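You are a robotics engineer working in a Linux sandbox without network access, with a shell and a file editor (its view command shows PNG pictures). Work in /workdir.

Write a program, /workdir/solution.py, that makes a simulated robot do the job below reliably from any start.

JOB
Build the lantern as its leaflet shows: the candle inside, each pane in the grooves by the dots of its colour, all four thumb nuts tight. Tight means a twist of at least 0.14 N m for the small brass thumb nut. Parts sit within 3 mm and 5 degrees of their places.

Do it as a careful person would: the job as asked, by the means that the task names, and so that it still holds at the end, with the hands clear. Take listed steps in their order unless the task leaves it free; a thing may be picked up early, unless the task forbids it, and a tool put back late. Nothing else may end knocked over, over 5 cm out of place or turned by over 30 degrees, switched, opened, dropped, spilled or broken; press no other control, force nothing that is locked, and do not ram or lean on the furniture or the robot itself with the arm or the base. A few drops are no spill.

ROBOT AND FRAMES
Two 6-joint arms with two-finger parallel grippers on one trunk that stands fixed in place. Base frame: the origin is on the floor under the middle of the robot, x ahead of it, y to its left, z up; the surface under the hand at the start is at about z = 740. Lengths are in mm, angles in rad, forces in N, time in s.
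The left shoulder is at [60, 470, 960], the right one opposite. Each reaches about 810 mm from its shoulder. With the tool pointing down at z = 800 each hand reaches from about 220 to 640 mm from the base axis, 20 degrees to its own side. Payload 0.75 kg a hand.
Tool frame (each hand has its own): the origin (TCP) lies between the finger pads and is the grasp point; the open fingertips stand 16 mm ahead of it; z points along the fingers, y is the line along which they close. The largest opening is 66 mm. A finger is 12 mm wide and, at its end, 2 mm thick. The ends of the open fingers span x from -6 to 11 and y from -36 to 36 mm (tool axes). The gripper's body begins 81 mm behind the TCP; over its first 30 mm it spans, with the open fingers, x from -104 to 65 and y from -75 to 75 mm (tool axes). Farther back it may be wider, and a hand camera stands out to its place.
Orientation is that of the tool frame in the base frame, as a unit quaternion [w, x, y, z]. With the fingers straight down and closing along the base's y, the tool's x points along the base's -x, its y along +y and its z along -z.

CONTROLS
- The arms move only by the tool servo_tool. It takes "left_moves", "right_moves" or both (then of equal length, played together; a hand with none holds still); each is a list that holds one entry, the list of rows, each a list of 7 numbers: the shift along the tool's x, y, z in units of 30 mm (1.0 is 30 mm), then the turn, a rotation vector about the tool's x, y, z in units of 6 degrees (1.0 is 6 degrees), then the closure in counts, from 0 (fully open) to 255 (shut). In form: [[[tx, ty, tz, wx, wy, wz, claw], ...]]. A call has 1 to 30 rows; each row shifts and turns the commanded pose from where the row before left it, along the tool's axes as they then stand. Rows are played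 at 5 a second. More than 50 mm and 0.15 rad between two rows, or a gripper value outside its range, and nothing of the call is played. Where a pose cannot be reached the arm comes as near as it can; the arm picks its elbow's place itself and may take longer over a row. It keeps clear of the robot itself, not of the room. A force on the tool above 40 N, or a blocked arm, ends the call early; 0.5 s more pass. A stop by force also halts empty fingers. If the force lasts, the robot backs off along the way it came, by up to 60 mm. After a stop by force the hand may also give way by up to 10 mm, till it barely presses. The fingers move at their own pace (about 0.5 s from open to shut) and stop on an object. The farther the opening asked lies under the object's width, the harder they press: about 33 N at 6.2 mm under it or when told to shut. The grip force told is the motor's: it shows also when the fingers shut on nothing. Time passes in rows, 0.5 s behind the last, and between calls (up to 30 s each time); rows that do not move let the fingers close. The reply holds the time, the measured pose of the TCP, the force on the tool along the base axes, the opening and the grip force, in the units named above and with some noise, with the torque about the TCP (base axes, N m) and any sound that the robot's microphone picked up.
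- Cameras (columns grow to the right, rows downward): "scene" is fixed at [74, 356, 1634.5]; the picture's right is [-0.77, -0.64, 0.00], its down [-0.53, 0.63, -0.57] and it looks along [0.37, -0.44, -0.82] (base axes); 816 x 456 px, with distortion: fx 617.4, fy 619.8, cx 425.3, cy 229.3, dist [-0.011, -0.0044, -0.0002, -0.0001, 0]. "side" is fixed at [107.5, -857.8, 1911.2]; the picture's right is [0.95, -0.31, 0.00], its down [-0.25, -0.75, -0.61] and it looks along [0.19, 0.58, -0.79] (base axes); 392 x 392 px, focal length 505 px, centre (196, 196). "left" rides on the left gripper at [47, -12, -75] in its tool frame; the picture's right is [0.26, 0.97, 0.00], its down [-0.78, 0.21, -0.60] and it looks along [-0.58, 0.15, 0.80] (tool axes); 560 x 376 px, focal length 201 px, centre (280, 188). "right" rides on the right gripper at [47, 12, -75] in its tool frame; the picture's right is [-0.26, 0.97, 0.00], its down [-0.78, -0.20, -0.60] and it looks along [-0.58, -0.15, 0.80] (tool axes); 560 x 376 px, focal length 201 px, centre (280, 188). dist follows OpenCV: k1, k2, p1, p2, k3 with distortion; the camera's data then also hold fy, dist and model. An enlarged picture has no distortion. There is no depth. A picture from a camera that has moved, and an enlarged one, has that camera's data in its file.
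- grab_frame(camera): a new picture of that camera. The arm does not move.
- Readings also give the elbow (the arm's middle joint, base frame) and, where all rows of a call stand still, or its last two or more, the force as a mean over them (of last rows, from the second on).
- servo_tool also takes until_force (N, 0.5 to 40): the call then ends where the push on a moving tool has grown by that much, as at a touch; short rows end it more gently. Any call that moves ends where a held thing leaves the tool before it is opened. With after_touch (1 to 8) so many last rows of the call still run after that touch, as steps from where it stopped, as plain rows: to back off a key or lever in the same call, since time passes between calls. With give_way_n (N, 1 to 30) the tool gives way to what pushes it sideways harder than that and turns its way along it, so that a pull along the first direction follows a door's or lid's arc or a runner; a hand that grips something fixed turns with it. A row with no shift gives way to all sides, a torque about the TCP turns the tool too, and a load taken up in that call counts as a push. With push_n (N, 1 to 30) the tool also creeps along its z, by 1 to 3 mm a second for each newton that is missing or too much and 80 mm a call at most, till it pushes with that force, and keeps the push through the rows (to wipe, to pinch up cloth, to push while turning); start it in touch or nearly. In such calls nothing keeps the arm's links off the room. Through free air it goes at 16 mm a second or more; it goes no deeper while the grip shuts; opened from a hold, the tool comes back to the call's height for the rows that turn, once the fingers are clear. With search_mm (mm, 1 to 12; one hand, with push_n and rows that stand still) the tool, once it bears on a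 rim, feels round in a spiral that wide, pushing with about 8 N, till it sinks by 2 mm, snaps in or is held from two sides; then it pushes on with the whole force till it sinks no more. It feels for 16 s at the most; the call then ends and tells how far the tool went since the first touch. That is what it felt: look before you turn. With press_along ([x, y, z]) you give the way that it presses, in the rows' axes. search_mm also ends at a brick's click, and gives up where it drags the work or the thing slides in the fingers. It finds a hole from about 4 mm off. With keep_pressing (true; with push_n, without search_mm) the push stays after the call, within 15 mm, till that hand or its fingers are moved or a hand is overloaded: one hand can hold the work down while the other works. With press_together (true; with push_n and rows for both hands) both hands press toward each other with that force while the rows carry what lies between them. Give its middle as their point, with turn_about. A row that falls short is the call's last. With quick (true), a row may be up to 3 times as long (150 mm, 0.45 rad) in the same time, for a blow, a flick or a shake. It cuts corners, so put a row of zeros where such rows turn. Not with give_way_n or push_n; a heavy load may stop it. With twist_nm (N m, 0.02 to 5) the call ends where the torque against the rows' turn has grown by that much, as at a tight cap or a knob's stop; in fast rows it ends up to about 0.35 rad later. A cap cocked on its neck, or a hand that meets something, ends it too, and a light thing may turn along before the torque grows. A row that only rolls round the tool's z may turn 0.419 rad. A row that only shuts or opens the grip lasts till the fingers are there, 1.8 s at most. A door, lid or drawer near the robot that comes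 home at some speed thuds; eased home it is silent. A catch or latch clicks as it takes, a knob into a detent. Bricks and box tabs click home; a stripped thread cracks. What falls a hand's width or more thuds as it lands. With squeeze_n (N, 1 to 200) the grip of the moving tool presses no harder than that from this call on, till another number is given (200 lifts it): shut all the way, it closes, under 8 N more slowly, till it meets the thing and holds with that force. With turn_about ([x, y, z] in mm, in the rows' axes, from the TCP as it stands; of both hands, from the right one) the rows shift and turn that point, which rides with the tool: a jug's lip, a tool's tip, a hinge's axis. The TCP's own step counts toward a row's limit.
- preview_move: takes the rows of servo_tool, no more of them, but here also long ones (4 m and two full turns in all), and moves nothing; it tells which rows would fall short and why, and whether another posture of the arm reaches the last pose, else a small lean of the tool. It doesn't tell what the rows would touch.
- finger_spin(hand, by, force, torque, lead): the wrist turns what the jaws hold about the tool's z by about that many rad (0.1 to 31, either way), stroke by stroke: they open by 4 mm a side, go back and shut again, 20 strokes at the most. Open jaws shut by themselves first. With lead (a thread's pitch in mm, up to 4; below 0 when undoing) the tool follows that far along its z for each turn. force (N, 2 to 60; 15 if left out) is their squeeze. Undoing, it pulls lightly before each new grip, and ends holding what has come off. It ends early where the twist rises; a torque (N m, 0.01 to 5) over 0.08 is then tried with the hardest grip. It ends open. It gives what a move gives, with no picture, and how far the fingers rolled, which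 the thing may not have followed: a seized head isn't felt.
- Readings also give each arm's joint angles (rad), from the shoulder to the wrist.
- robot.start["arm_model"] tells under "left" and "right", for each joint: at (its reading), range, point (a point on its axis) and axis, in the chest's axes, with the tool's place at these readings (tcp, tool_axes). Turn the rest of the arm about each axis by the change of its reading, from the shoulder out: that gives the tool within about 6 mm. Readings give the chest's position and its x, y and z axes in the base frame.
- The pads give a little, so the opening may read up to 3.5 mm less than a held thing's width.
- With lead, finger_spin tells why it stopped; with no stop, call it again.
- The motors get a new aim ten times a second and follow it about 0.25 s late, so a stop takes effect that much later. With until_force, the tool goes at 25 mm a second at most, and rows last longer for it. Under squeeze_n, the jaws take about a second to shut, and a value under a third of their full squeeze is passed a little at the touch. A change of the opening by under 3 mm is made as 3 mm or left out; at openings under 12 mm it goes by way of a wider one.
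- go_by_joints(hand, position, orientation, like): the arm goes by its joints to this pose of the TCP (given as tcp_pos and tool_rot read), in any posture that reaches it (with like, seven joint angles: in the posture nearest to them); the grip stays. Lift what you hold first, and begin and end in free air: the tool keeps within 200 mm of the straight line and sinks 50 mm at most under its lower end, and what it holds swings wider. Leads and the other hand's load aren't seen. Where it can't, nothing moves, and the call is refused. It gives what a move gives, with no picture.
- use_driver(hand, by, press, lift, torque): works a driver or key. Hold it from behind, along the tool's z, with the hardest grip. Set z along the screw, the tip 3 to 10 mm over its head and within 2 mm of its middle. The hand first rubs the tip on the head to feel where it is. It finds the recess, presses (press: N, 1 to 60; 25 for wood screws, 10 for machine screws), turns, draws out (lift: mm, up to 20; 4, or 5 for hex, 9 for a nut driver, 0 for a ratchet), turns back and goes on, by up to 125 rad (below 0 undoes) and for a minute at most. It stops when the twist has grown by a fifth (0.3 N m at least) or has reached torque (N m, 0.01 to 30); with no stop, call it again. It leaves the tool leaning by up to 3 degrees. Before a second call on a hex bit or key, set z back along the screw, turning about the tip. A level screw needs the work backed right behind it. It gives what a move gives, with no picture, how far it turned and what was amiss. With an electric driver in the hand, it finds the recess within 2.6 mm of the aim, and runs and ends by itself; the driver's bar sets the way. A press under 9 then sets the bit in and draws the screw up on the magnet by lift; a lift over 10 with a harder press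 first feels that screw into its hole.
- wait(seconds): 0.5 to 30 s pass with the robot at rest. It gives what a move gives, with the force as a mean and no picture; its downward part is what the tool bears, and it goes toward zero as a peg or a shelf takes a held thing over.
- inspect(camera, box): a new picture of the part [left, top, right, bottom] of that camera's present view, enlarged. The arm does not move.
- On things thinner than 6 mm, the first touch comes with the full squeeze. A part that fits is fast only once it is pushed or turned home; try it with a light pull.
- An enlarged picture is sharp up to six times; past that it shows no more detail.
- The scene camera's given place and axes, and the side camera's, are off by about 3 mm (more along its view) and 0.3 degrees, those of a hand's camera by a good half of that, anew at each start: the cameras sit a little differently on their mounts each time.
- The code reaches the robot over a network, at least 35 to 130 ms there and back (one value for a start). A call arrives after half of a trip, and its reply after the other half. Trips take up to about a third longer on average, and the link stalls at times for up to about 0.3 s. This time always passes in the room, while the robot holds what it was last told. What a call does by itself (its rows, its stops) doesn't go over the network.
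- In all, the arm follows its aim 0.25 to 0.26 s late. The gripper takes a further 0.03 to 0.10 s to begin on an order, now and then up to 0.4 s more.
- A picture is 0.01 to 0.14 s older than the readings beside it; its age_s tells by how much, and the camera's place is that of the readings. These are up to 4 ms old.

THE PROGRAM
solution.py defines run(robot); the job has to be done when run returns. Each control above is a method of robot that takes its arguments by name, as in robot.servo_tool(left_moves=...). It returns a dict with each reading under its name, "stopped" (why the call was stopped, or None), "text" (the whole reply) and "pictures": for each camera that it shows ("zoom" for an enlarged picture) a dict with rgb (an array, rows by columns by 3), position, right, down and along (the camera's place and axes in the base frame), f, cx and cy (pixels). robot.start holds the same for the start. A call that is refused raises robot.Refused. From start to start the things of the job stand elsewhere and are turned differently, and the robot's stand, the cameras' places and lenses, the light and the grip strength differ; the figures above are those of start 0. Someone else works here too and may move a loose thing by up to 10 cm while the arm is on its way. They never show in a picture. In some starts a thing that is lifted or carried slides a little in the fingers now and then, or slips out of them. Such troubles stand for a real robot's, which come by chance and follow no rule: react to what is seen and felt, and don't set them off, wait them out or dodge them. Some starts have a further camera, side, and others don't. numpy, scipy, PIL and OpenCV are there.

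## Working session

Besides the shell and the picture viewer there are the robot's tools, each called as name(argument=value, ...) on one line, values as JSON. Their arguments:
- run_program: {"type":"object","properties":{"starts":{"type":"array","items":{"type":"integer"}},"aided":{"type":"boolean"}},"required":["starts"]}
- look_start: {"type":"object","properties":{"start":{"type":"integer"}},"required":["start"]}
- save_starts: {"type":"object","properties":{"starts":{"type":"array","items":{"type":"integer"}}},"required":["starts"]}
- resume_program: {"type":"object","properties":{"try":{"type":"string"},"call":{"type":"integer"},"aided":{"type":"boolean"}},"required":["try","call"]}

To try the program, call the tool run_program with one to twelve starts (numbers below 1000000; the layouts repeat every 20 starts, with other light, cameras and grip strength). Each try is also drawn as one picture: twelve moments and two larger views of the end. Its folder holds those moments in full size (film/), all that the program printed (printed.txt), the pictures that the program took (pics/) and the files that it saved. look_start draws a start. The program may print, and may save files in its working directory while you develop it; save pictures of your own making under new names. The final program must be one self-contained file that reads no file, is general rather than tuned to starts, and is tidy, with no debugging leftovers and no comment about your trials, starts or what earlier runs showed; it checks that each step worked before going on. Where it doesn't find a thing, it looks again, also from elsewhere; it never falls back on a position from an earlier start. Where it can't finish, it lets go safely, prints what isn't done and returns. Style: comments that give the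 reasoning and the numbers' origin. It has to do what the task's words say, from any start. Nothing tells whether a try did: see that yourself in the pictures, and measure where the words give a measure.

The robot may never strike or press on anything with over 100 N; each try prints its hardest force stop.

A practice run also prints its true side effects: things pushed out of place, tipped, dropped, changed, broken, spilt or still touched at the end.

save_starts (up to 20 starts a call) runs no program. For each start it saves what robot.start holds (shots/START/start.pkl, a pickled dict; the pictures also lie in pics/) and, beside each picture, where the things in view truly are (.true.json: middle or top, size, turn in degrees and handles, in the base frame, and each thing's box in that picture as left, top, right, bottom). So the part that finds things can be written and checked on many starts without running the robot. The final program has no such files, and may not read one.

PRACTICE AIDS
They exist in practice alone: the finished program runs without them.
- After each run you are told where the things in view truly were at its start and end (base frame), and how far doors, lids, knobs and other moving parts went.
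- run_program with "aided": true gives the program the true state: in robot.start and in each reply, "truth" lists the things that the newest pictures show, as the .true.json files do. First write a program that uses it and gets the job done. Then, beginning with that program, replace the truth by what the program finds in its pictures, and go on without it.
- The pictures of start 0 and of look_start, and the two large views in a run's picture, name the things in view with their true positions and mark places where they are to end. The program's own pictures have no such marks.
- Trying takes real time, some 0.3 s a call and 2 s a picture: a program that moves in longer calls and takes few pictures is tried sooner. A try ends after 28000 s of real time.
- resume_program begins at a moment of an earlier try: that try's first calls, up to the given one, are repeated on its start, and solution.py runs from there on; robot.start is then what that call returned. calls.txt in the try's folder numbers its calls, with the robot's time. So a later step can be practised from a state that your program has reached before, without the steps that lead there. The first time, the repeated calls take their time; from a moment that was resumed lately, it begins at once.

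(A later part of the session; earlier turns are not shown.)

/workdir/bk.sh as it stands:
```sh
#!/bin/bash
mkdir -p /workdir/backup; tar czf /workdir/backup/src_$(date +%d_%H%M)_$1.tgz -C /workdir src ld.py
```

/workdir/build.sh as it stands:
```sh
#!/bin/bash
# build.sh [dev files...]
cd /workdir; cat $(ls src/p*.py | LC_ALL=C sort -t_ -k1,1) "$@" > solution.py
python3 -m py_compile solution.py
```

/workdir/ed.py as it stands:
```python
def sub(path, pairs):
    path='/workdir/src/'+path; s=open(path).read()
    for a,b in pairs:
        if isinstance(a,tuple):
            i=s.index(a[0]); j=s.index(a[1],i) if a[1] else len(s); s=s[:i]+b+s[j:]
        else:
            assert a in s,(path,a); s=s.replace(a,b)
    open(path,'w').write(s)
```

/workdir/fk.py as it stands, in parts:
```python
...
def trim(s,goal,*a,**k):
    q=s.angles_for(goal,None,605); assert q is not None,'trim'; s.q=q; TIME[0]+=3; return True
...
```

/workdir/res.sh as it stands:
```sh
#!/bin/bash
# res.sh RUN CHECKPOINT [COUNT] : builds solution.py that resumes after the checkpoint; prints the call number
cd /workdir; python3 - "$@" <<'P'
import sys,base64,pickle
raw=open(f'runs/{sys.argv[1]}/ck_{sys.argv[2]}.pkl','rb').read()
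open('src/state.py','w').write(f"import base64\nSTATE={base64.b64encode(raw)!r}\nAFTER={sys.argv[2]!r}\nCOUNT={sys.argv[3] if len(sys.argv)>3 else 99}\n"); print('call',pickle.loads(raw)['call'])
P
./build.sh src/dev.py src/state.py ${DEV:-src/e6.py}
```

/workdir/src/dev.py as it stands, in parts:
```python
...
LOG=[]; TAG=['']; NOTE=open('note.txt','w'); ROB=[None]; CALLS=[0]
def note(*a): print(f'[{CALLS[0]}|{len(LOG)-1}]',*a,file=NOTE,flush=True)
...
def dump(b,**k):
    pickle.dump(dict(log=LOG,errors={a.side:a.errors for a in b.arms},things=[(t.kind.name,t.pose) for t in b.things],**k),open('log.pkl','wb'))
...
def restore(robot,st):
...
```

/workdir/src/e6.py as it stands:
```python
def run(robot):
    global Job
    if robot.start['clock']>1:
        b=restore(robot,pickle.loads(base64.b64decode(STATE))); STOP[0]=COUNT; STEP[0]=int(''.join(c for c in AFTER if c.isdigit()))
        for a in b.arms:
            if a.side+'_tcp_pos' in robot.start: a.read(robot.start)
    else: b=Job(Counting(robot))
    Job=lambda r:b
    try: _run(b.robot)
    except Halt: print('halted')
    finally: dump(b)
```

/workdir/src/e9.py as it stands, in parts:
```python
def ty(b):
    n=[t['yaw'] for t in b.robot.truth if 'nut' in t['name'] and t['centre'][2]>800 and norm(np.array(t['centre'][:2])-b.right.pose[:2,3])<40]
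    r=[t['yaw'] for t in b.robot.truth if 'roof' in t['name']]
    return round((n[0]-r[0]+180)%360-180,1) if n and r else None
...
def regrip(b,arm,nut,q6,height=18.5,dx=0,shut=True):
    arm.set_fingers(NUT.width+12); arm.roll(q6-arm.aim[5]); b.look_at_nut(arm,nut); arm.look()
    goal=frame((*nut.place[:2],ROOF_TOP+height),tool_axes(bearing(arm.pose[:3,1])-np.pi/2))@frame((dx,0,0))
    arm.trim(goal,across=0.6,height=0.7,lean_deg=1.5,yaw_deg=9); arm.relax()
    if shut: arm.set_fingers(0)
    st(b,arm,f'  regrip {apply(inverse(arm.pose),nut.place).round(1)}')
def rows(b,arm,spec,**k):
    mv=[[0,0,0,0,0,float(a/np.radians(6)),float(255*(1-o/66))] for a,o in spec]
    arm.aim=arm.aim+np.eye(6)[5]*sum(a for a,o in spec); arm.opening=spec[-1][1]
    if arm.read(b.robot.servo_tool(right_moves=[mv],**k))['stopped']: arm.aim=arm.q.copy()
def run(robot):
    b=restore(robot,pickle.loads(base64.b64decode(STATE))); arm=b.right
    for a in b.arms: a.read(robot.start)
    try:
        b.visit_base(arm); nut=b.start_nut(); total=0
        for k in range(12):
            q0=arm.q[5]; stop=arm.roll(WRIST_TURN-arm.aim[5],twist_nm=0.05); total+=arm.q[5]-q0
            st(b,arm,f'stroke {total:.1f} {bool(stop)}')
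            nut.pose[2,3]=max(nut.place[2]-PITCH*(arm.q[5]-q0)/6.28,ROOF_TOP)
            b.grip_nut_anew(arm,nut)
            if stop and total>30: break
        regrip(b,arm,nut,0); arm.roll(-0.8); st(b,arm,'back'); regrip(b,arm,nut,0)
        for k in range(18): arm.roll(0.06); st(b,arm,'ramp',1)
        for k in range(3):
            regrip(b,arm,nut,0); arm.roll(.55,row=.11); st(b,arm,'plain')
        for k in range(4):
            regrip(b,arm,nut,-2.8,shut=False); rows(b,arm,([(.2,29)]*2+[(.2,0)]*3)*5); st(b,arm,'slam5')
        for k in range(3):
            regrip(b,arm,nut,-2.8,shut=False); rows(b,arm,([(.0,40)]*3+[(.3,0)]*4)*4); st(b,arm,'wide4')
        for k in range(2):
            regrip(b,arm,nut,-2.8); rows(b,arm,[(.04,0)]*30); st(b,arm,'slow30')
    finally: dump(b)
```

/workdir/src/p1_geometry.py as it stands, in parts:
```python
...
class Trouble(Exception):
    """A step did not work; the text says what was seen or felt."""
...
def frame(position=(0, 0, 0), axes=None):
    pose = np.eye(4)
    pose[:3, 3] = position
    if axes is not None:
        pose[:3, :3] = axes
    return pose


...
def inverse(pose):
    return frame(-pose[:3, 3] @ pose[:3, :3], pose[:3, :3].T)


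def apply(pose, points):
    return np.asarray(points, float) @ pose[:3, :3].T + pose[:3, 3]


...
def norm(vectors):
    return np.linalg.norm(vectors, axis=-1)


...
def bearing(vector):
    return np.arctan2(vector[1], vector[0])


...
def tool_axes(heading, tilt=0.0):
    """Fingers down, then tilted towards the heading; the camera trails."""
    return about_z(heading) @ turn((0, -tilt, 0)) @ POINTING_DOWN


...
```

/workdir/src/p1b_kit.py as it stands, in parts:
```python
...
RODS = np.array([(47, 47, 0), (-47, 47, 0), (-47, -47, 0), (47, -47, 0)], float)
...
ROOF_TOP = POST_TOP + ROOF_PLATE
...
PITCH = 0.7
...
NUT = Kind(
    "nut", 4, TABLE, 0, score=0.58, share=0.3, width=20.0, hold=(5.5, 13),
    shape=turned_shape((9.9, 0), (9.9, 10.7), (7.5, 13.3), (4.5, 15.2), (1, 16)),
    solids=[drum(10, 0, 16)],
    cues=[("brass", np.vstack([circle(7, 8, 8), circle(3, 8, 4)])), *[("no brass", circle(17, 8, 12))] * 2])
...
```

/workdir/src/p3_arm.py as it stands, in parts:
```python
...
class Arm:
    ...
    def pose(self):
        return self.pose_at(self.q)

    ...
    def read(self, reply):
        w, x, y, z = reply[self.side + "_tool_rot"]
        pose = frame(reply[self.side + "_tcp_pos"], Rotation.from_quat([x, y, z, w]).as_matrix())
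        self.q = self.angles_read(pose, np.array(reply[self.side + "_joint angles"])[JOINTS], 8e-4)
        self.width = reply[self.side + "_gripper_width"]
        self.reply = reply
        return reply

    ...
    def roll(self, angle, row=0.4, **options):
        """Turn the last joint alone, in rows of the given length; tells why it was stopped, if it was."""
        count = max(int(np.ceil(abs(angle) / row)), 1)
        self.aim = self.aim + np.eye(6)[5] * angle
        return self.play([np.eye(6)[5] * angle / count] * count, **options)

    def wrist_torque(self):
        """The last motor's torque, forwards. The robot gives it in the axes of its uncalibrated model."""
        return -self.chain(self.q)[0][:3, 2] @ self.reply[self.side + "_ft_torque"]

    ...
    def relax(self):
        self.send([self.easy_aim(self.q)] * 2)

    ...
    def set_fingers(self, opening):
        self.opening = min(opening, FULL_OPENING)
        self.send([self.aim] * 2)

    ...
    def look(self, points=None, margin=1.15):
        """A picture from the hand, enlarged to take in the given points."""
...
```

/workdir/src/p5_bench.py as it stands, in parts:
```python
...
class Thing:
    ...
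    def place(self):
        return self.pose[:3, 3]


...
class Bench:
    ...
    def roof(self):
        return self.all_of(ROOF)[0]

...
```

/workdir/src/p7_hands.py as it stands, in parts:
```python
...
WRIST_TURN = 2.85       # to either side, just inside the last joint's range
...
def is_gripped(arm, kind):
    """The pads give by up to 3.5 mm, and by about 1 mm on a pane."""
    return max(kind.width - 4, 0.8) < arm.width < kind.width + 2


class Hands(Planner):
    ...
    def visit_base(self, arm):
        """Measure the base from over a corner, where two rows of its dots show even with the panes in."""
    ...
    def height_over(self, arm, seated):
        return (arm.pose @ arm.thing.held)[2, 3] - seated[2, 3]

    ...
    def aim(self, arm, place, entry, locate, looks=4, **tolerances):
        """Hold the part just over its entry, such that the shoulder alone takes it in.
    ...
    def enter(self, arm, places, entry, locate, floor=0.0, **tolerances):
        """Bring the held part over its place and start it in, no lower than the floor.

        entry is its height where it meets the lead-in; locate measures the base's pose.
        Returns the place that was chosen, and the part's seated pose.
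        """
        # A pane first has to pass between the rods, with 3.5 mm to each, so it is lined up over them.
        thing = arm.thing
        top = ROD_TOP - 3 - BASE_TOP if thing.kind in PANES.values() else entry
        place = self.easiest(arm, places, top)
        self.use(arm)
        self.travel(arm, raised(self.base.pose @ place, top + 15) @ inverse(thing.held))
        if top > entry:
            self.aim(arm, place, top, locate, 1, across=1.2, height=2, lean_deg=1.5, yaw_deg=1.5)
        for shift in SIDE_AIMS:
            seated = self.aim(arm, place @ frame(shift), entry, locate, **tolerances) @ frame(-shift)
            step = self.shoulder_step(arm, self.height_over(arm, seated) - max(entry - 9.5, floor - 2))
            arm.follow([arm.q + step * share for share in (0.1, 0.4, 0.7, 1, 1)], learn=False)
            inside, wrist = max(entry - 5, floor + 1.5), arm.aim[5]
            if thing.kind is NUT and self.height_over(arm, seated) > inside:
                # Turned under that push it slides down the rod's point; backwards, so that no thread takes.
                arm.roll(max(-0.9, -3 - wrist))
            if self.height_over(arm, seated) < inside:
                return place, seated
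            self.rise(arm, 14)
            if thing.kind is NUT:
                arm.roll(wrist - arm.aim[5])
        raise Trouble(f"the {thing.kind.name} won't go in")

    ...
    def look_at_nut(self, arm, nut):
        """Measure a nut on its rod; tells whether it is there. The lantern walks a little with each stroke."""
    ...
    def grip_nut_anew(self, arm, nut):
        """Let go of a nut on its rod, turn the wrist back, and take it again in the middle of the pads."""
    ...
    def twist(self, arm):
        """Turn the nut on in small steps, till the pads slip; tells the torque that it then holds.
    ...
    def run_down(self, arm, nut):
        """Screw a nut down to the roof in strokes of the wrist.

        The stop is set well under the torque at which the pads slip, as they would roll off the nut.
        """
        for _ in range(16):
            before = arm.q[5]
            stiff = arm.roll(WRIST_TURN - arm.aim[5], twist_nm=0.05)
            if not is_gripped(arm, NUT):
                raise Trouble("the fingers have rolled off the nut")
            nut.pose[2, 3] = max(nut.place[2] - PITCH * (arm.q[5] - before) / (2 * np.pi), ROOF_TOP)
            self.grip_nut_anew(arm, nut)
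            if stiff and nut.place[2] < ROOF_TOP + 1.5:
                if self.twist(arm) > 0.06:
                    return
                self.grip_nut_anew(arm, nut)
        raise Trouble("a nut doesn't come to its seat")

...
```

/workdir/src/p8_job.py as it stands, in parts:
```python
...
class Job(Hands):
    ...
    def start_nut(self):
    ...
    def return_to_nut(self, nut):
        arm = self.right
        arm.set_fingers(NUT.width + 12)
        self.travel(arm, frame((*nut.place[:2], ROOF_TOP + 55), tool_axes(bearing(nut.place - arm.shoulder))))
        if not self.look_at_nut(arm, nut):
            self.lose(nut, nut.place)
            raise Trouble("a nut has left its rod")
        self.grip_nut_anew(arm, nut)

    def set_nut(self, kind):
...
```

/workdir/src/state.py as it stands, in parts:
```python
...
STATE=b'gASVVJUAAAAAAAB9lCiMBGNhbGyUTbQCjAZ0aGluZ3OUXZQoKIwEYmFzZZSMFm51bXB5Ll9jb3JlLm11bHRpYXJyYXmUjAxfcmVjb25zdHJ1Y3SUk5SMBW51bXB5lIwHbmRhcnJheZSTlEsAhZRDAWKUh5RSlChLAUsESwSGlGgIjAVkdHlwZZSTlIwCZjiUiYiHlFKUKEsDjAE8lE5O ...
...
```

```bash
cd /workdir && ./bk.sh ctx9_start >/dev/null; python3 - <<'P'
from ed import sub
sub('p7_hands.py',[
("""            if thing.kind is NUT and self.height_over(arm, seated) > inside:
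                # Turned under that push it slides down the rod's point; backwards, so that no thread takes.
                arm.roll(max(-0.9, -3 - wrist))
""","""            if thing.kind is NUT:       # turned under that push it slides down the rod's point and takes the thread
                self.height_over(arm, seated)
                arm.roll(min(0.8, 3 - wrist))
"""),
(("        for _ in range(16):\n            before = arm.q[5]","        raise Trouble(\"a nut doesn't come to its seat\")"),
"""        stiff = False
        for _ in range(18):
            self.grip_nut_anew(arm, nut)
            if stiff and nut.place[2] < ROOF_TOP + 1.5:
                if self.twist(arm) > 0.06:
                    return
                self.grip_nut_anew(arm, nut)
            before = arm.q[5]
            stiff = arm.roll(WRIST_TURN - arm.aim[5], twist_nm=0.05)
            if not is_gripped(arm, NUT):
                raise Trouble("the fingers have rolled off the nut")
            nut.pose[2, 3] = max(nut.place[2] - PITCH * (arm.q[5] - before) / (2 * np.pi), ROOF_TOP)
"""),
])
sub('p8_job.py',[("""            raise Trouble("a nut has left its rod")
        self.grip_nut_anew(arm, nut)
""","""            raise Trouble("a nut has left its rod")
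""")])
s=open('src/e9.py').read()
s=s.replace("b.visit_base(arm); nut=b.start_nut(); total=0","b.visit_base(arm); nut=b.start_nut(); total=0; b.grip_nut_anew(arm,nut)")
s=s.replace("        regrip(b,arm,nut,0); arm.roll(-0.8)","""        arm.set_fingers(NUT.width+12)
        for q6 in (-2.8,-1.7,-.6,.5,1.6,2.7):
            arm.roll(q6-arm.aim[5]); TAG[0]='round'; arm.look(apply(b.roof.pose, RODS * 1.1), 1.15); arm.look(apply(nut.pose, NUT.shape), 2.2); LOG[-1]['nut']=nut.pose.copy(); LOG[-1]['roof']=b.roof.pose.copy(); TAG[0]=''
        regrip(b,arm,nut,0); arm.roll(-0.8)""")
open('src/e9.py','w').write(s)
P
grep -h "grip" runs/027_start52/note.txt | head -3; DEV=src/e9.py ./res.sh 027_start52 17nut; ls runs | tail -5; ls runs/027_start52 | head -40
```

```text
[573|178] grip_nut_anew [419.4 -66.7 879.8] in hand [-0.8 -0.4 15.3] w 19.1 [0.78]
[582|179] grip_nut_anew [419.8 -66.7 879.4] in hand [-0.1 -0.  15.8] w 18.7 [0.78]
[587|180] grip_nut_anew [420.2 -66.8 878.4] in hand [-0.2 -0.1 18. ] w 18.7 [0.73]
call 692
027_start58
027_start59
028_start52
029_start52
030_start52
calls.txt
ck_10post.pkl
ck_11post.pkl
ck_12green.pkl
ck_13blue.pkl
ck_14yellow.pkl
ck_15red.pkl
ck_16roof.pkl
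ck_17nut.pkl
ck_18nut.pkl
ck_19nut.pkl
ck_1cal.pkl
ck_20nut.pkl
ck_2survey.pkl
ck_5survey.pkl
ck_6tow.pkl
ck_7candle.pkl
ck_8post.pkl
ck_9post.pkl
film
film.png
log.pkl
note.txt
pics
printed.txt
solution.py
```

resume_program(try="027_start52", call=692, aided=true)

```text
start 52: the program ran to its end; ended at 1441 s after 359 calls; force stops 0; side effects: none; picture: runs/031_start52/film.png
truly, at the start (base frame, mm): weighted lantern base middle [462.0, -113.0, 812.0], turned 84.0 degrees; grooved post middle [500.0, -266.0, 800.0], turned -92.0 degrees; grooved post middle [498.0, -318.0, 800.0], turned -92.0 degrees; grooved post middle [496.0, -370.0, 800.0], turned -92.0 degrees; grooved post middle [494.0, -422.0, 800.0], turned -92.0 degrees; red pane middle [414.0, 187.0, 798.0], turned -7.0 degrees; yellow pane middle [420.0, 236.0, 798.0], turned -7.0 degrees; blue pane middle [401.0, 87.0, 798.0], turned -7.0 degrees; green pane middle [407.0, 137.0, 798.0], turned -7.0 degrees; battery candle middle [326.0, -45.0, 761.0], turned -59.0 degrees; lantern roof middle [368.0, -395.0, 759.0], turned -93.0 degrees; small brass thumb nut middle [340.0, -147.0, 748.0], turned 99.0 degrees; small brass thumb nut middle [277.0, -218.0, 748.0], turned 121.0 degrees; small brass thumb nut middle [393.0, -223.0, 748.0], turned 81.0 degrees; small brass thumb nut middle [313.0, -280.0, 748.0], turned -44.0 degrees; pane holder middle [410.0, 162.0, 753.0], turned -97.0 degrees
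truly, at the end (base frame, mm): weighted lantern base middle [440.0, -158.0, 812.0], turned 142.0 degrees; grooved post middle [449.0, -224.0, 812.0], turned -41.0 degrees; grooved post middle [374.0, -166.0, 812.0], turned -125.0 degrees; grooved post middle [506.0, -150.0, 812.0], turned -129.0 degrees; grooved post middle [432.0, -92.0, 812.0], turned -126.0 degrees; red pane middle [470.0, -121.0, 814.0], turned -38.0 degrees; yellow pane middle [404.0, -129.0, 814.0], turned 52.0 degrees; blue pane middle [412.0, -194.0, 814.0], turned 142.0 degrees; lantern roof middle [440.0, -158.0, 885.0], turned -38.0 degrees; small brass thumb nut middle [432.0, -92.0, 884.0], turned -37.0 degrees; small brass thumb nut middle [277.0, -218.0, 748.0], turned 121.0 degrees; small brass thumb nut middle [442.0, -305.0, 748.0], turned 99.0 degrees; small brass thumb nut middle [506.0, -150.0, 884.0], turned 21.0 degrees; leaflet middle [646.0, -90.0, 873.0], turned -90.0 degrees; post holder middle [497.0, -344.0, 753.0], turned -92.0 degrees; pane holder middle [410.0, 162.0, 753.0], turned -97.0 degrees
```

```bash
cd /workdir && cut -c1-170 runs/031_start52/note.txt | grep -v "trim\| roll \|look_at_roof\|look_at_base" | head -120
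```

```text
[698|2] look_again nut [ 319.5 -277.1] moved 0.9 [0.77]
[702|3] look_at_load nut at [-1.8 -0.4 14. ] foot [-1.8 -0.4 19.5] lean [ 0.2 -0. ] w 18.7 [0.83]
[705|5] look_at_load nut at [-1.6 -0.4 13.8] foot [-1.6 -0.4 19.3] lean [ 0.2 -0. ] w 18.7 [0.78, 0.78, 0.77]
[710|7] look_at_load nut at [-1.4 -0.3 13.5] foot [-1.4 -0.3 19. ] lean [0.2 0. ] w 18.7 [0.82]
[710|7] height_over 14.7 off [ 0.7 -0.2 14.7 -0.4 -0.2 -0.3] F [1.2, 1.6, -1.1]
[711|7] height_over 4.9 off [-0.2 -1.4  4.9 -0.3  0.5 -0.3] F [-4.4, -4.6, 3.7]
[712|7] height_over 4.7 off [ -0.5  -1.4   4.7  -0.5   0.4 -45.4] F [2.9, 1.9, 8.5]
[720|8] grip_nut_anew [ 478.9 -146.1  880.1] in hand [-0.4  0.2 15.1] w 18.7 [0.79]
[721|8] X stroke 5.7 False q5 2.841 lag 9 T 0.003 F [12.  4. -7.] w 18.7 yaw 61.0
[725|9] grip_nut_anew [ 478.8 -147.3  879.2] in hand [-0.4 -0.2 15.5] w 18.7 [0.74]
[726|9] X stroke 11.4 False q5 2.835 lag 15 T 0.022 F [ 6.  3. -0.] w 18.7 yaw 95.0
[730|10] grip_nut_anew [ 479.2 -147.7  878.7] in hand [-0.   0.7 15.6] w 19.1 [0.72]
[731|10] X stroke 17.0 False q5 2.841 lag 9 T 0.027 F [-7. -1. -0.] w 19.1 yaw 130.0
[740|11] grip_nut_anew [ 479.9 -148.7  877.8] in hand [ 0.7 -0.4 16.7] w 18.7 [0.78]
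[741|11] X stroke 22.7 False q5 2.837 lag 13 T 0.035 F [-6. -0.  1.] w 18.7 yaw 166.0
[748|12] grip_nut_anew [ 480.7 -152.   877.2] in hand [ 0.9 -0.1 16.9] w 18.7 [0.74]
[749|12] X stroke 28.4 False q5 2.847 lag 3 T 0.048 F [-2.  1. -1.] w 18.7 yaw -160.0
[756|13] grip_nut_anew [ 481.6 -154.7  876.6] in hand [ 0.6 -0.6 16.2] w 18.7 [0.69]
[757|13] X stroke 34.1 False q5 2.840 lag 10 T 0.056 F [ 1.  2. -0.] w 18.7 yaw -121.0
[765|14] grip_nut_anew [ 482.6 -158.1  876. ] in hand [ 0.5 -0.1 17.9] w 18.7 [0.75]
[766|14] !! servo_tool ['stopped in row 10 (right hand): the torque grew by the amount asked; the commanded pose is now the measured one']
[766|14] X stroke 37.5 True q5 0.524 lag 0 T -0.142 F [-3.  2. -1.] w 18.7 yaw 65.0
[770|15] grip_nut_anew [ 481.8 -160.5  876. ] in hand [-1.5 -0.2 17.9] w 18.7 [0.79]
[803|29] X   regrip [ 0.2 -0.  18.7] q5 -0.004 lag 10 T -0.033 F [-9. -0. -1.] w 18.7 yaw 65.0
[804|29] X back q5 -0.793 lag -1 T -0.039 F [-13. -12.  -1.] w 18.7 yaw 93.0
[815|31] X   regrip [ 0.7  0.1 19.1] q5 -0.006 lag 13 T -0.026 F [-0.  0.  1.] w 18.7 yaw 93.0
[817|31] X ramp q5 0.051 lag 15 T 0.050 F [-1. -0.  2.] w 18.7 yaw 90.0
[819|31] X ramp q5 0.105 lag 21 T 0.110 F [-9.  1. -0.] w 18.7 yaw 87.0
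[821|31] X ramp q5 0.165 lag 22 T 0.062 F [-0. -0.  3.] w 18.7 yaw 84.0
[823|31] X ramp q5 0.226 lag 21 T 0.076 F [-11.   2.   0.] w 18.7 yaw 80.0
[825|31] X ramp q5 0.286 lag 21 T 0.096 F [-8.  2. -1.] w 18.7 yaw 77.0
[827|31] X ramp q5 0.340 lag 26 T 0.127 F [-4.  3.  0.] w 18.7 yaw 74.0
[829|31] X ramp q5 0.406 lag 20 T 0.115 F [-7.  3. -0.] w 18.7 yaw 72.0
[831|31] X ramp q5 0.460 lag 26 T 0.129 F [-1. -1.  1.] w 18.7 yaw 69.0
[833|31] X ramp q5 0.527 lag 20 T 0.141 F [ 4. -3.  2.] w 18.7 yaw 67.0
[835|31] X ramp q5 0.582 lag 25 T 0.165 F [-3.  2. -0.] w 18.7 yaw 66.0
[837|31] X ramp q5 0.648 lag 18 T 0.133 F [-2.  1.  1.] w 18.7 yaw 64.0
[839|31] X ramp q5 0.702 lag 24 T 0.158 F [-4.  3.  0.] w 18.7 yaw 63.0
[841|31] X ramp q5 0.764 lag 23 T 0.125 F [-2.  1.  0.] w 18.7 yaw 63.0
[843|31] X ramp q5 0.820 lag 27 T 0.133 F [ 5. -6.  8.] w 18.7 yaw 63.0
[845|31] X ramp q5 0.882 lag 25 T 0.114 F [ 2. -2.  8.] w 19.1 yaw 63.0
[847|31] X ramp q5 0.949 lag 17 T 0.124 F [-2.  4.  6.] w 19.1 yaw 63.0
[849|31] X ramp q5 1.001 lag 25 T 0.159 F [ 5. -9. 10.] w 19.1 yaw 62.0
[851|31] X ramp q5 1.062 lag 25 T 0.111 F [ 0. -1.  7.] w 18.7 yaw 63.0
[861|33] X   regrip [ 0.   0.4 19.5] q5 -0.009 lag 12 T 0.036 F [-9. -0. -1.] w 18.7 yaw 63.0
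[862|33] X plain q5 0.525 lag 28 T 0.128 F [-3.  2.  0.] w 18.7 yaw 62.0
[882|35] X   regrip [ 0.   0.4 21.1] q5 -0.010 lag 17 T 0.063 F [-15.  -0.  -1.] w 18.7 yaw 63.0
[883|35] X plain q5 0.531 lag 27 T 0.129 F [-2. -0. -0.] w 18.7 yaw 62.0
[903|37] X   regrip [ 0.   0.3 19.8] q5 -0.021 lag 15 T 0.038 F [-2. -1.  1.] w 18.7 yaw 62.0
[904|37] X plain q5 0.517 lag 27 T 0.110 F [-10.   6.   0.] w 18.7 yaw 62.0
[923|39] X   regrip [ 0.2  0.2 17.8] q5 -2.815 lag 15 T -0.031 F [11. -4.  2.] w 31.7 yaw 62.0
[924|39] !! servo_tool ['stopped in row 25 (right hand): the held thing left the tool; the commanded pose is now the measured one']
[924|39] X slam5 q5 2.186 lag 0 T -0.011 F [ 1.  2. -1.] w 0.0 yaw 60.0
[938|41] X   regrip [-1.1  0.3 20.8] q5 -2.804 lag 5 T 0.030 F [-8.  3.  4.] w 32.0 yaw 60.0
[939|41] X slam5 q5 2.190 lag 12 T 0.020 F [2. 3. 1.] w 0.0 yaw 60.0
[951|43] X   regrip [-1.   1.  19.2] q5 -2.804 lag 7 T 0.023 F [15. -6.  0.] w 32.0 yaw 60.0
[952|43] X slam5 q5 2.197 lag 7 T -0.007 F [ 8. 10. -1.] w 0.0 yaw 60.0
[971|45] X   regrip [-0.9  1.2 19.5] q5 -2.808 lag 4 T 0.025 F [10. -4.  2.] w 32.0 yaw 59.0
[972|45] X slam5 q5 2.186 lag 10 T 0.042 F [4. 5. 1.] w 0.0 yaw 59.0
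[991|47] X   regrip [-1.   0.3 20.2] q5 -2.799 lag 1 T 0.023 F [ 3. -1.  3.] w 32.0 yaw 59.0
[992|47] X wide4 q5 1.995 lag 7 T -0.023 F [2. 5. 0.] w 0.0 yaw 59.0
[1004|49] X   regrip [-0.3  0.6 19.1] q5 -2.803 lag 1 T -0.048 F [16. -7. -1.] w 32.0 yaw 59.0
[1005|49] X wide4 q5 1.989 lag 9 T 0.052 F [2. 6. 0.] w 0.0 yaw 59.0
[1016|51] X   regrip [-0.2  0.9 18.9] q5 -2.799 lag 3 T 0.017 F [ 4. -2.  2.] w 32.0 yaw 59.0
[1017|51] X wide4 q5 1.995 lag 9 T 0.016 F [1. 3. 1.] w 0.0 yaw 59.0
[1037|53] X   regrip [-2.4  1.7 21. ] q5 -2.804 lag 1 T 0.008 F [ 7. -3.  1.] w 0.0 yaw 59.0
[1038|53] X slow30 q5 -1.611 lag 7 T 0.021 F [1. 1. 3.] w 0.0 yaw 59.0
[1050|55] X   regrip [-0.8  1.2 19.8] q5 -2.806 lag 2 T 0.037 F [-2.  2.  5.] w 0.0 yaw 59.0
[1051|55] X slow30 q5 -1.613 lag 9 T 0.000 F [ 0. -7.  1.] w 0.0 yaw 59.0
```

```bash
cd /workdir && for r in 028_start52 029_start52; do echo == $r; grep " X " runs/$r/note.txt | grep -v "regrip\|stroke" | cut -d' ' -f3- | awk '{printf "%s | ", $0; if (NR%2==0) print ""}' | sed 's/ F \[[^]]*\]//g' | cut -c1-200 | tail -42; done; cat src/e8.py | sed -n 14,31p
```

```text
== 028_start52
start q5 -2.837 lag 0 T 0.013 w 18.7 yaw 0.0 | plain 18.5 q5 1.206 lag 12 T 0.111 w 14.0 yaw 0.0 | 
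plain 16.8 q5 1.167 lag 23 T 0.167 w 18.7 yaw 0.0 | plain 20.5 q5 1.184 lag 18 T 0.150 w 18.7 yaw -1.0 | 
slip q5 0.045 lag 6 T 0.090 w 18.7 yaw -1.0 | slip q5 0.098 lag 3 T 0.074 w 18.7 yaw -1.0 | 
slip q5 0.149 lag 2 T 0.042 w 18.4 yaw -1.0 | slip q5 0.193 lag 8 T 0.084 w 18.7 yaw -1.0 | 
slip q5 0.245 lag 7 T 0.102 w 18.7 yaw -1.0 | slip q5 0.291 lag 10 T 0.116 w 18.7 yaw -2.0 | 
slip q5 0.345 lag 6 T 0.126 w 18.7 yaw -2.0 | slip q5 0.387 lag 14 T 0.149 w 18.7 yaw -2.0 | 
slip q5 0.448 lag 4 T 0.110 w 18.7 yaw -3.0 | slip q5 0.496 lag 5 T 0.083 w 18.7 yaw -3.0 | 
slip q5 0.544 lag 8 T 0.120 w 18.7 yaw -3.0 | slip q5 0.594 lag 8 T 0.050 w 19.1 yaw -3.0 | 
slip q5 0.642 lag 9 T 0.070 w 19.1 yaw -3.0 | slip q5 0.693 lag 8 T 0.106 w 19.1 yaw -3.0 | 
slip q5 0.742 lag 10 T 0.116 w 19.1 yaw -3.0 | slip q5 0.791 lag 10 T 0.104 w 18.7 yaw -4.0 | 
== 029_start52
start q5 -2.842 lag 1 T 0.081 w 18.7 yaw 0.0 | plain 18.5 q5 1.192 lag 14 T 0.143 w 18.7 yaw 0.0 | 
quick q5 0.316 lag 13 T 0.206 w 18.7 yaw 0.0 | quick q5 0.310 lag 16 T 0.159 w 18.7 yaw -1.0 | 
slam q5 0.784 lag 22 T 0.148 w 19.1 yaw -2.0 | slam q5 0.784 lag 16 T 0.159 w 18.7 yaw -3.0 | 
slam q5 0.784 lag 19 T 0.132 w 19.1 yaw -4.0 | dx -3 q5 0.487 lag 13 T 0.135 w 18.7 yaw -4.0 | 
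dx 3 q5 0.498 lag 7 T 0.116 w 16.6 yaw -4.0 | dx -5 q5 0.491 lag 11 T 0.134 w 18.7 yaw -4.0 | 
dx 5 q5 0.492 lag 23 T 0.274 w 15.5 yaw -6.0 | pushed q5 -0.001 lag -0 T -0.019 w 19.1 yaw -6.0 | 
push q5 0.584 lag 15 T 0.154 w 18.7 yaw -6.0 | back q5 -0.869 lag -25 T -0.149 w 18.7 yaw -6.0 | 
ramp q5 0.042 lag 5 T 0.100 w 18.7 yaw -6.0 | ramp q5 0.096 lag 2 T 0.106 w 18.7 yaw -6.0 | 
ramp q5 0.145 lag 2 T 0.069 w 18.7 yaw -6.0 | ramp q5 0.196 lag 1 T 0.053 w 18.7 yaw -6.0 | 
ramp q5 0.248 lag -1 T 0.034 w 18.7 yaw -6.0 | ramp q5 0.294 lag 3 T 0.083 w 18.7 yaw -6.0 | 
ramp q5 0.342 lag 6 T 0.106 w 18.7 yaw -7.0 | ramp q5 0.390 lag 8 T 0.122 w 18.7 yaw -7.0 | 
ramp q5 0.439 lag 8 T 0.130 w 18.4 yaw -7.0 | ramp q5 0.494 lag 3 T 0.104 w 18.7 yaw -8.0 | 
ramp q5 0.541 lag 6 T 0.113 w 18.7 yaw -8.0 | ramp q5 0.586 lag 11 T 0.101 w 18.7 yaw -8.0 | 
ramp q5 0.644 lag 3 T 0.091 w 18.7 yaw -8.0 | ramp q5 0.693 lag 4 T 0.077 w 19.1 yaw -8.0 | 
ramp q5 0.739 lag 9 T 0.112 w 19.1 yaw -8.0 | ramp q5 0.796 lag 2 T 0.111 w 19.1 yaw -9.0 | 
ramp q5 0.843 lag 4 T 0.107 w 19.1 yaw -9.0 | ramp q5 0.893 lag 5 T 0.103 w 18.7 yaw -9.0 | 
ramp q5 0.939 lag 9 T 0.093 w 18.7 yaw -9.0 | ramp q5 0.995 lag 3 T 0.078 w 18.7 yaw -9.0 | 
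ramp q5 1.043 lag 4 T 0.073 w 18.7 yaw -9.0 | ramp q5 1.090 lag 7 T 0.060 w 18.7 yaw -9.0 | 
ramp q5 1.137 lag 11 T 0.104 w 18.7 yaw -9.0 | ramp q5 1.190 lag 8 T 0.136 w 18.7 yaw -10.0 | 
ramp q5 1.237 lag 11 T 0.151 w 18.7 yaw -10.0 | ramp q5 1.290 lag 7 T 0.146 w 18.4 yaw -10.0 | 
spin q5 1.507 lag -1500 T -0.018 w 31.0 yaw -10.0 | 
    b=restore(robot,pickle.loads(base64.b64decode(STATE))); arm=b.right
    for a in b.arms: a.read(robot.start)
    try:
        b.visit_base(arm); nut=b.start_nut(); total=0
        for k in range(12):
            q0=arm.q[5]; stop=arm.roll(WRIST_TURN-arm.aim[5],twist_nm=0.05); total+=arm.q[5]-q0
            st(b,arm,f'stroke {total:.1f} {bool(stop)}')
            nut.pose[2,3]=max(nut.place[2]-PITCH*(arm.q[5]-q0)/6.28,ROOF_TOP)
            b.grip_nut_anew(arm,nut)
            if stop and total>30: break
        regrip(b,arm,nut,0); arm.roll(-0.9); st(b,arm,'back'); regrip(b,arm,nut,0)
        for k in range(22): arm.roll(0.06); st(b,arm,'slow')
        for trial in range(12):
            regrip(b,arm,nut,(0,-2,1.5)[trial//4],(18.5,17)[trial%2]); arm.roll(-0.8,row=0.2); st(b,arm,'back'); arm.roll(0.35,row=0.2)
            arm.roll(0.8,row=(0.4,0.08)[trial//2%2]); st(b,arm,f'style {trial//2%2}')
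            arm.read(b.robot.wait(seconds=0.5)); st(b,arm,'wait')
        note(arm.reply['text'])
    finally: dump(b)
```

```bash
cd /workdir
python3 - <<'P'
s=open('/workdir/src/e9.py').read()
s=s[:s.index('def run(robot)')]
s+='''def run(robot):
    b=restore(robot,pickle.loads(base64.b64decode(STATE))); arm=b.right
    for a in b.arms: a.read(robot.start)
    def yaw(tag):
        arm.look(); note('X',tag,'yaw',ty(b),'w',arm.width,f'T {arm.wrist_torque():.3f} clock {arm.reply["clock"]:.0f}')
    def centre(q6):
        arm.set_fingers(NUT.width+12); arm.roll(q6-arm.aim[5]); b.look_at_nut(arm,nut)
        was=apply(inverse(arm.pose),nut.place).round(1)
        goal=frame((*nut.place[:2],ROOF_TOP+18),tool_axes(bearing(arm.pose[:3,1])-np.pi/2))
        if norm(goal[:3,3]-arm.pose[:3,3])>1.2: arm.trim(goal,across=0.7,height=1,lean_deg=1.5,yaw_deg=9,tries=6); arm.relax()
        note('X   centre',was,apply(inverse(arm.pose),nut.place).round(1),nut.place.round(1))
    try:
        b.visit_base(arm); nut=b.start_nut(); total=0; b.grip_nut_anew(arm,nut); arm.roll(5); 
        for gap,spec in ((32,[.4]),(32,[.4,.4]),(32,[.2,.2]),(28,[.4]),(40,[.4,.4]),(32,[.4]),(32,[.3,.3])):
            centre(-1); arm.set_fingers(gap); yaw('before'); rows(b,arm,[(a,0) for a in spec]); yaw(f'timing {gap} {spec}')
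        b.run_down(arm,nut); yaw('seated'); b.grip_nut_anew(arm,nut); b.twist(arm); yaw('twisted')
        for gap,spec in [(32,[.3,.3])]*4+[(32,[.4,.4])]*4+[(44,[.4,.4,.4])]*2+[(32,[.15,.15,.15])]*2:
            centre(-1.5); r=[]
            for k in range(3): r+=[(a,0) for a in spec]+[(0,gap)]+[(-a+.13/len(spec),gap) for a in spec]+[(0,gap)]
            arm.set_fingers(gap); rows(b,arm,r); yaw(f'slam3 {gap} {spec}')
    finally: dump(b)
'''
open('/workdir/src/e10.py','w').write(s)
P
DEV=src/e10.py ./res.sh 027_start52 17nut
```

```text
call 692
```

resume_program(try="027_start52", call=692, aided=true)

```text
start 52: the program ran to its end; ended at 1307 s after 254 calls; force stops 0; side effects: none; picture: runs/032_start52/film.png
truly, at the start (base frame, mm): weighted lantern base middle [462.0, -113.0, 812.0], turned 84.0 degrees; grooved post middle [500.0, -266.0, 800.0], turned -92.0 degrees; grooved post middle [498.0, -318.0, 800.0], turned -92.0 degrees; grooved post middle [496.0, -370.0, 800.0], turned -92.0 degrees; grooved post middle [494.0, -422.0, 800.0], turned -92.0 degrees; red pane middle [414.0, 187.0, 798.0], turned -7.0 degrees; yellow pane middle [420.0, 236.0, 798.0], turned -7.0 degrees; blue pane middle [401.0, 87.0, 798.0], turned -7.0 degrees; green pane middle [407.0, 137.0, 798.0], turned -7.0 degrees; battery candle middle [326.0, -45.0, 761.0], turned -59.0 degrees; lantern roof middle [368.0, -395.0, 759.0], turned -93.0 degrees; small brass thumb nut middle [340.0, -147.0, 748.0], turned 99.0 degrees; small brass thumb nut middle [277.0, -218.0, 748.0], turned 121.0 degrees; small brass thumb nut middle [393.0, -223.0, 748.0], turned 81.0 degrees; small brass thumb nut middle [313.0, -280.0, 748.0], turned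 -44.0 degrees; pane holder middle [410.0, 162.0, 753.0], turned -97.0 degrees
truly, at the end (base frame, mm): weighted lantern base middle [407.0, -156.0, 812.0], turned 109.0 degrees; grooved post middle [379.0, -216.0, 812.0], turned -73.0 degrees; grooved post middle [348.0, -127.0, 812.0], turned -158.0 degrees; grooved post middle [467.0, -184.0, 812.0], turned -161.0 degrees; grooved post middle [436.0, -96.0, 812.0], turned -158.0 degrees; red pane middle [452.0, -141.0, 814.0], turned -71.0 degrees; yellow pane middle [392.0, -112.0, 814.0], turned 19.0 degrees; blue pane middle [364.0, -172.0, 814.0], turned 109.0 degrees; green pane middle [423.0, -201.0, 814.0], turned 20.0 degrees; lantern roof middle [407.0, -155.0, 885.0], turned -71.0 degrees; small brass thumb nut middle [436.0, -96.0, 884.0], turned -70.0 degrees; small brass thumb nut middle [277.0, -218.0, 748.0], turned 121.0 degrees; small brass thumb nut middle [442.0, -305.0, 748.0], turned 99.0 degrees; small brass thumb nut middle [467.0, -184.0, 884.0], turned -16.0 degrees; leaflet middle [646.0, -90.0, 873.0], turned -90.0 degrees; post holder middle [497.0, -344.0, 753.0], turned -92.0 degrees
```

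```bash
cd /workdir && grep " X \|!!\|twist" runs/032_start52/note.txt | cut -c1-150
```

```text
[733|7] X   centre [-0.5 -0.9 14.3] [-0.5 -0.9 14.3] [ 479.2 -146.7  880. ]
[735|8] X before yaw 100.0 w 31.7 T -0.034 clock 1039
[737|9] X timing 32 [0.4] yaw 92.0 w 18.7 T 0.050 clock 1040
[740|10] X   centre [-0.1 -0.5 14.8] [-0.1 -0.5 14.8] [ 479.4 -147.   879.9]
[742|11] X before yaw 92.0 w 31.7 T -0.039 clock 1044
[744|12] X timing 32 [0.4, 0.4] yaw 47.0 w 18.7 T 0.065 clock 1045
[750|13] X   centre [ 0.7 -0.  15.7] [-0.6  0.3 14.2] [ 479.6 -146.9  879.9]
[752|14] X before yaw 47.0 w 31.7 T -0.016 clock 1051
[754|15] X timing 32 [0.2, 0.2] yaw 25.0 w 18.7 T -0.010 clock 1052
[757|16] X   centre [ 0.1 -0.2 14.8] [ 0.1 -0.2 14.8] [ 479.7 -147.1  879.7]
[759|17] X before yaw 25.0 w 27.7 T -0.013 clock 1056
[761|18] X timing 28 [0.4] yaw 3.0 w 18.7 T 0.079 clock 1058
[764|19] X   centre [ 0.  -0.4 15. ] [ 0.  -0.4 15. ] [ 479.4 -146.9  879.6]
[766|20] X before yaw 3.0 w 40.0 T -0.064 clock 1061
[768|21] X timing 40 [0.4, 0.4] yaw -42.0 w 18.7 T 0.005 clock 1062
[771|22] X   centre [ 0.5 -0.1 15.1] [ 0.5 -0.1 15.1] [ 479.6 -147.1  879.5]
[773|23] X before yaw -42.0 w 31.7 T -0.017 clock 1066
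[775|24] X timing 32 [0.4] yaw -64.0 w 18.7 T 0.033 clock 1067
[778|25] X   centre [ 0.6 -0.1 15.2] [ 0.6 -0.1 15.2] [ 479.5 -147.   879.2]
[780|26] X before yaw -64.0 w 31.7 T -0.001 clock 1071
[782|27] X timing 32 [0.3, 0.3] yaw -97.0 w 18.7 T 0.048 clock 1072
[807|32] !! servo_tool ['stopped in row 15 (right hand): the torque grew by the amount asked; the commanded pose is now the measured one']
[816|33] twist 0.160 w 18.7 grip 20.2
[817|34] X seated yaw 59.0 w 18.7 T 0.199 clock 1147
[826|35] twist 0.130 w 18.7 grip 19.7
[827|36] X twisted yaw 58.0 w 18.7 T 0.138 clock 1156
[830|37] X   centre [-0.  -0.5 18.1] [-0.  -0.5 18.1] [ 480.2 -149.   876. ]
[833|38] X slam3 32 [0.3, 0.3] yaw 57.0 w 32.0 T -0.022 clock 1165
[836|39] X   centre [ 0.2 -0.9 18. ] [ 0.2 -0.9 18. ] [ 480.3 -149.   876. ]
[839|40] X slam3 32 [0.3, 0.3] yaw 57.0 w 32.0 T 0.028 clock 1173
[842|41] X   centre [ 0.4 -0.9 18.1] [ 0.4 -0.9 18.1] [ 480.  -149.7  876. ]
[845|42] X slam3 32 [0.3, 0.3] yaw 56.0 w 32.0 T -0.040 clock 1181
[853|43] X   centre [ 1.3  0.7 18.6] [-0.2  0.5 17.1] [ 480.1 -150.8  876. ]
[856|44] X slam3 32 [0.3, 0.3] yaw 56.0 w 32.0 T -0.019 clock 1194
[866|45] X   centre [ 4.2  2.  19.5] [ 0.1 -0.6 19.9] [ 480.1 -153.7  876. ]
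[869|46] X slam3 32 [0.4, 0.4] yaw 56.0 w 32.0 T -0.013 clock 1209
[877|47] X   centre [ 8.4  5.2 20.8] [-0.7 -0.1 17.9] [ 477.7 -163.4  876. ]
[880|48] X slam3 32 [0.4, 0.4] yaw 56.0 w 32.4 T -0.056 clock 1222
[888|49] X   centre [ 1.  -0.8 18.6] [-0.7 -0.2 17.6] [ 477.1 -164.7  876. ]
[891|50] X slam3 32 [0.4, 0.4] yaw 56.0 w 32.4 T 0.003 clock 1235
[898|51] X   centre [ 1.3  0.3 19.2] [ 0.2 -0.4 19. ] [ 476.3 -166.7  876. ]
[901|52] X slam3 32 [0.4, 0.4] yaw 56.0 w 32.4 T 0.009 clock 1247
[911|53] X   centre [ 7.4  5.7 19.4] [ 0.2  0.1 18.1] [ 472.4 -175.7  876. ]
[914|54] X slam3 44 [0.4, 0.4, 0.4] yaw 55.0 w 44.6 T 0.026 clock 1265
[919|55] X   centre [ 1.5  1.8 20.3] [-0.2  0.4 18.6] [ 472.1 -176.9  876. ]
[922|56] X slam3 44 [0.4, 0.4, 0.4] yaw 55.0 w 44.3 T -0.030 clock 1276
[932|57] X   centre [ 0.8  0.4 21. ] [ 0.3  2.1 18.3] [ 472.2 -177.1  876. ]
[935|58] X slam3 32 [0.15, 0.15, 0.15] yaw 55.0 w 32.4 T -0.010 clock 1293
[943|59] X   centre [ 2.8  0.8 19.6] [-0.4 -0.4 17.4] [ 474. -177.  876.]
[946|60] X slam3 32 [0.15, 0.15, 0.15] yaw 55.0 w 32.4 T -0.040 clock 1307
```

```bash
cd /workdir && python3 - <<'P'
s=open('/workdir/src/e10.py').read()
s=s[:s.index('    try:\n        b.visit_base(arm)')]
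s+='''    def hold(n):
        T=[]; best=0
        for k in range(n):
            t=arm.wrist_torque(); best=max(best,t)
            step=0.004 if k>3 and t>max(.12,0.8*best) else 0.03
            arm.roll(step); arm.read(b.robot.wait(seconds=1.5)); T.append(f'{"+" if step>.01 else ""}{arm.wrist_torque()*1e3:.0f}')
        yaw('hold '+' '.join(T))
    try:
        b.visit_base(arm); nut=b.start_nut()
        b.run_down(arm,nut); yaw('seated')
        for k in range(4):
            centre(-1.5); r=[]
            for k in range(3): r+=[(.3,32),(.15,0),(0,0),(0,32),(-.32,32),(0,32)]
            rows(b,arm,r); yaw(f'slam3')
        for k in range(2):
            centre(-1.5); arm.set_fingers(0); hold(25)
        centre(-1.5); arm.set_fingers(0)
        for k in range(3): rows(b,arm,[(.003,0)]*30); rows(b,arm,[(.003,0)]*30); yaw('slow')
        centre(-1.5); arm.set_fingers(0)
        for k in range(12):
            arm.roll(.03)
            if k>2 and arm.wrist_torque()>.14: break
        yaw('peak')
        for k in range(6): arm.read(b.robot.wait(seconds=8)); yaw('still')
    finally: dump(b)
'''
open('/workdir/src/e10.py','w').write(s)
P
DEV=src/e10.py ./res.sh 027_start52 17nut
```

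```text
call 692
```

resume_program(try="027_start52", call=692, aided=true)

```text
start 52: the program ran to its end; ended at 1451 s after 294 calls; force stops 0; side effects: lantern nut3 is still touched; picture: runs/033_start52/film.png
truly, at the start (base frame, mm): weighted lantern base middle [462.0, -113.0, 812.0], turned 84.0 degrees; grooved post middle [500.0, -266.0, 800.0], turned -92.0 degrees; grooved post middle [498.0, -318.0, 800.0], turned -92.0 degrees; grooved post middle [496.0, -370.0, 800.0], turned -92.0 degrees; grooved post middle [494.0, -422.0, 800.0], turned -92.0 degrees; red pane middle [414.0, 187.0, 798.0], turned -7.0 degrees; yellow pane middle [420.0, 236.0, 798.0], turned -7.0 degrees; blue pane middle [401.0, 87.0, 798.0], turned -7.0 degrees; green pane middle [407.0, 137.0, 798.0], turned -7.0 degrees; battery candle middle [326.0, -45.0, 761.0], turned -59.0 degrees; lantern roof middle [368.0, -395.0, 759.0], turned -93.0 degrees; small brass thumb nut middle [340.0, -147.0, 748.0], turned 99.0 degrees; small brass thumb nut middle [277.0, -218.0, 748.0], turned 121.0 degrees; small brass thumb nut middle [393.0, -223.0, 748.0], turned 81.0 degrees; small brass thumb nut middle [313.0, -280.0, 748.0], turned -44.0 degrees; pane holder middle [410.0, 162.0, 753.0], turned -97.0 degrees
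truly, at the end (base frame, mm): weighted lantern base middle [409.0, -151.0, 813.0], turned 113.0 degrees; grooved post middle [384.0, -213.0, 813.0], turned -69.0 degrees; grooved post middle [347.0, -126.0, 812.0], turned -154.0 degrees; grooved post middle [470.0, -175.0, 814.0], turned -157.0 degrees; grooved post middle [433.0, -89.0, 813.0], turned -154.0 degrees; red pane middle [451.0, -132.0, 815.0], turned -67.0 degrees; yellow pane middle [390.0, -108.0, 814.0], turned 23.0 degrees; blue pane middle [366.0, -169.0, 814.0], turned 114.0 degrees; green pane middle [427.0, -194.0, 815.0], turned 24.0 degrees; lantern roof middle [408.0, -150.0, 886.0], turned -67.0 degrees; small brass thumb nut middle [432.0, -89.0, 885.0], turned -66.0 degrees; small brass thumb nut middle [277.0, -218.0, 748.0], turned 121.0 degrees; small brass thumb nut middle [442.0, -305.0, 748.0], turned 99.0 degrees; small brass thumb nut middle [470.0, -175.0, 886.0], turned -16.0 degrees; leaflet middle [646.0, -90.0, 873.0], turned -90.0 degrees; post holder middle [497.0, -344.0, 753.0], turned -92.0 degrees
```

```bash
cd /workdir && grep " X \|!!\|twist" runs/033_start52/note.txt | cut -c1-220
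```

```text
[775|14] !! servo_tool ['stopped in row 9 (right hand): the torque grew by the amount asked; the commanded pose is now the measured one']
[784|15] twist 0.150 w 19.1 grip 20.2
[785|16] X seated yaw 64.0 w 19.1 T 0.151 clock 1131
[794|17] X   centre [ 0.  -0.4 19.3] [-0.  -0.5 18.7] [ 480.2 -151.8  876. ]
[796|18] X slam3 yaw 62.0 w 32.0 T 0.015 clock 1144
[806|19] X   centre [ 0.5  0.6 21.4] [ 0.9 -0.8 18.2] [ 480.2 -152.2  876. ]
[808|20] X slam3 yaw 61.0 w 32.0 T -0.040 clock 1158
[815|21] X   centre [ 5.7  3.1 22.1] [ 0.2 -0.5 18.6] [ 479.1 -157.6  876. ]
[817|22] X slam3 yaw 61.0 w 32.0 T -0.027 clock 1169
[827|23] X   centre [ 1.2  0.7 21.5] [ 0.  -0.6 18.8] [ 478.7 -158.9  876. ]
[829|24] X slam3 yaw 60.0 w 32.0 T -0.057 clock 1183
[834|25] X   centre [ 2.6  1.9 22.2] [-0.2  0.4 18.4] [ 478.3 -161.   876. ]
[886|26] X hold +69 +115 +108 +91 +108 +69 +97 +101 +106 +155 104 +125 117 +93 +76 +126 69 +79 +39 +89 +58 +68 +98 +119 +128 yaw 57.0 w 18.7 T 0.128 clock 1260
[894|27] X   centre [ 3.6  2.4 20.5] [ 0.4  0.1 19.2] [ 477.7 -164.6  876. ]
[946|28] X hold +84 +133 +69 +90 +115 +89 +79 +91 +84 +99 +108 +147 137 67 +88 +109 +109 +108 +118 +59 +49 +69 +108 +79 +126 yaw 55.0 w 18.7 T 0.126 clock 1341
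[952|29] X   centre [ 3.9  2.9 22.9] [ 0.9  0.4 18.9] [ 477.  -167.5  876. ]
[956|30] X slow yaw 54.0 w 18.7 T 0.111 clock 1362
[959|31] X slow yaw 54.0 w 19.1 T 0.140 clock 1375
[962|32] X slow yaw 52.0 w 18.7 T 0.139 clock 1388
[968|33] X   centre [ 4.1  2.3 21.1] [-0.5  0.  18.4] [ 476.5 -170.7  876. ]
[974|34] X peak yaw 52.0 w 18.7 T 0.182 clock 1399
[976|35] X still yaw 51.0 w 18.7 T 0.143 clock 1408
[978|36] X still yaw 51.0 w 18.7 T 0.084 clock 1416
[980|37] X still yaw 51.0 w 18.7 T 0.106 clock 1425
[982|38] X still yaw 51.0 w 18.7 T 0.076 clock 1434
[984|39] X still yaw 51.0 w 18.7 T 0.045 clock 1442
[986|40] X still yaw 51.0 w 18.7 T 0.078 clock 1451
```

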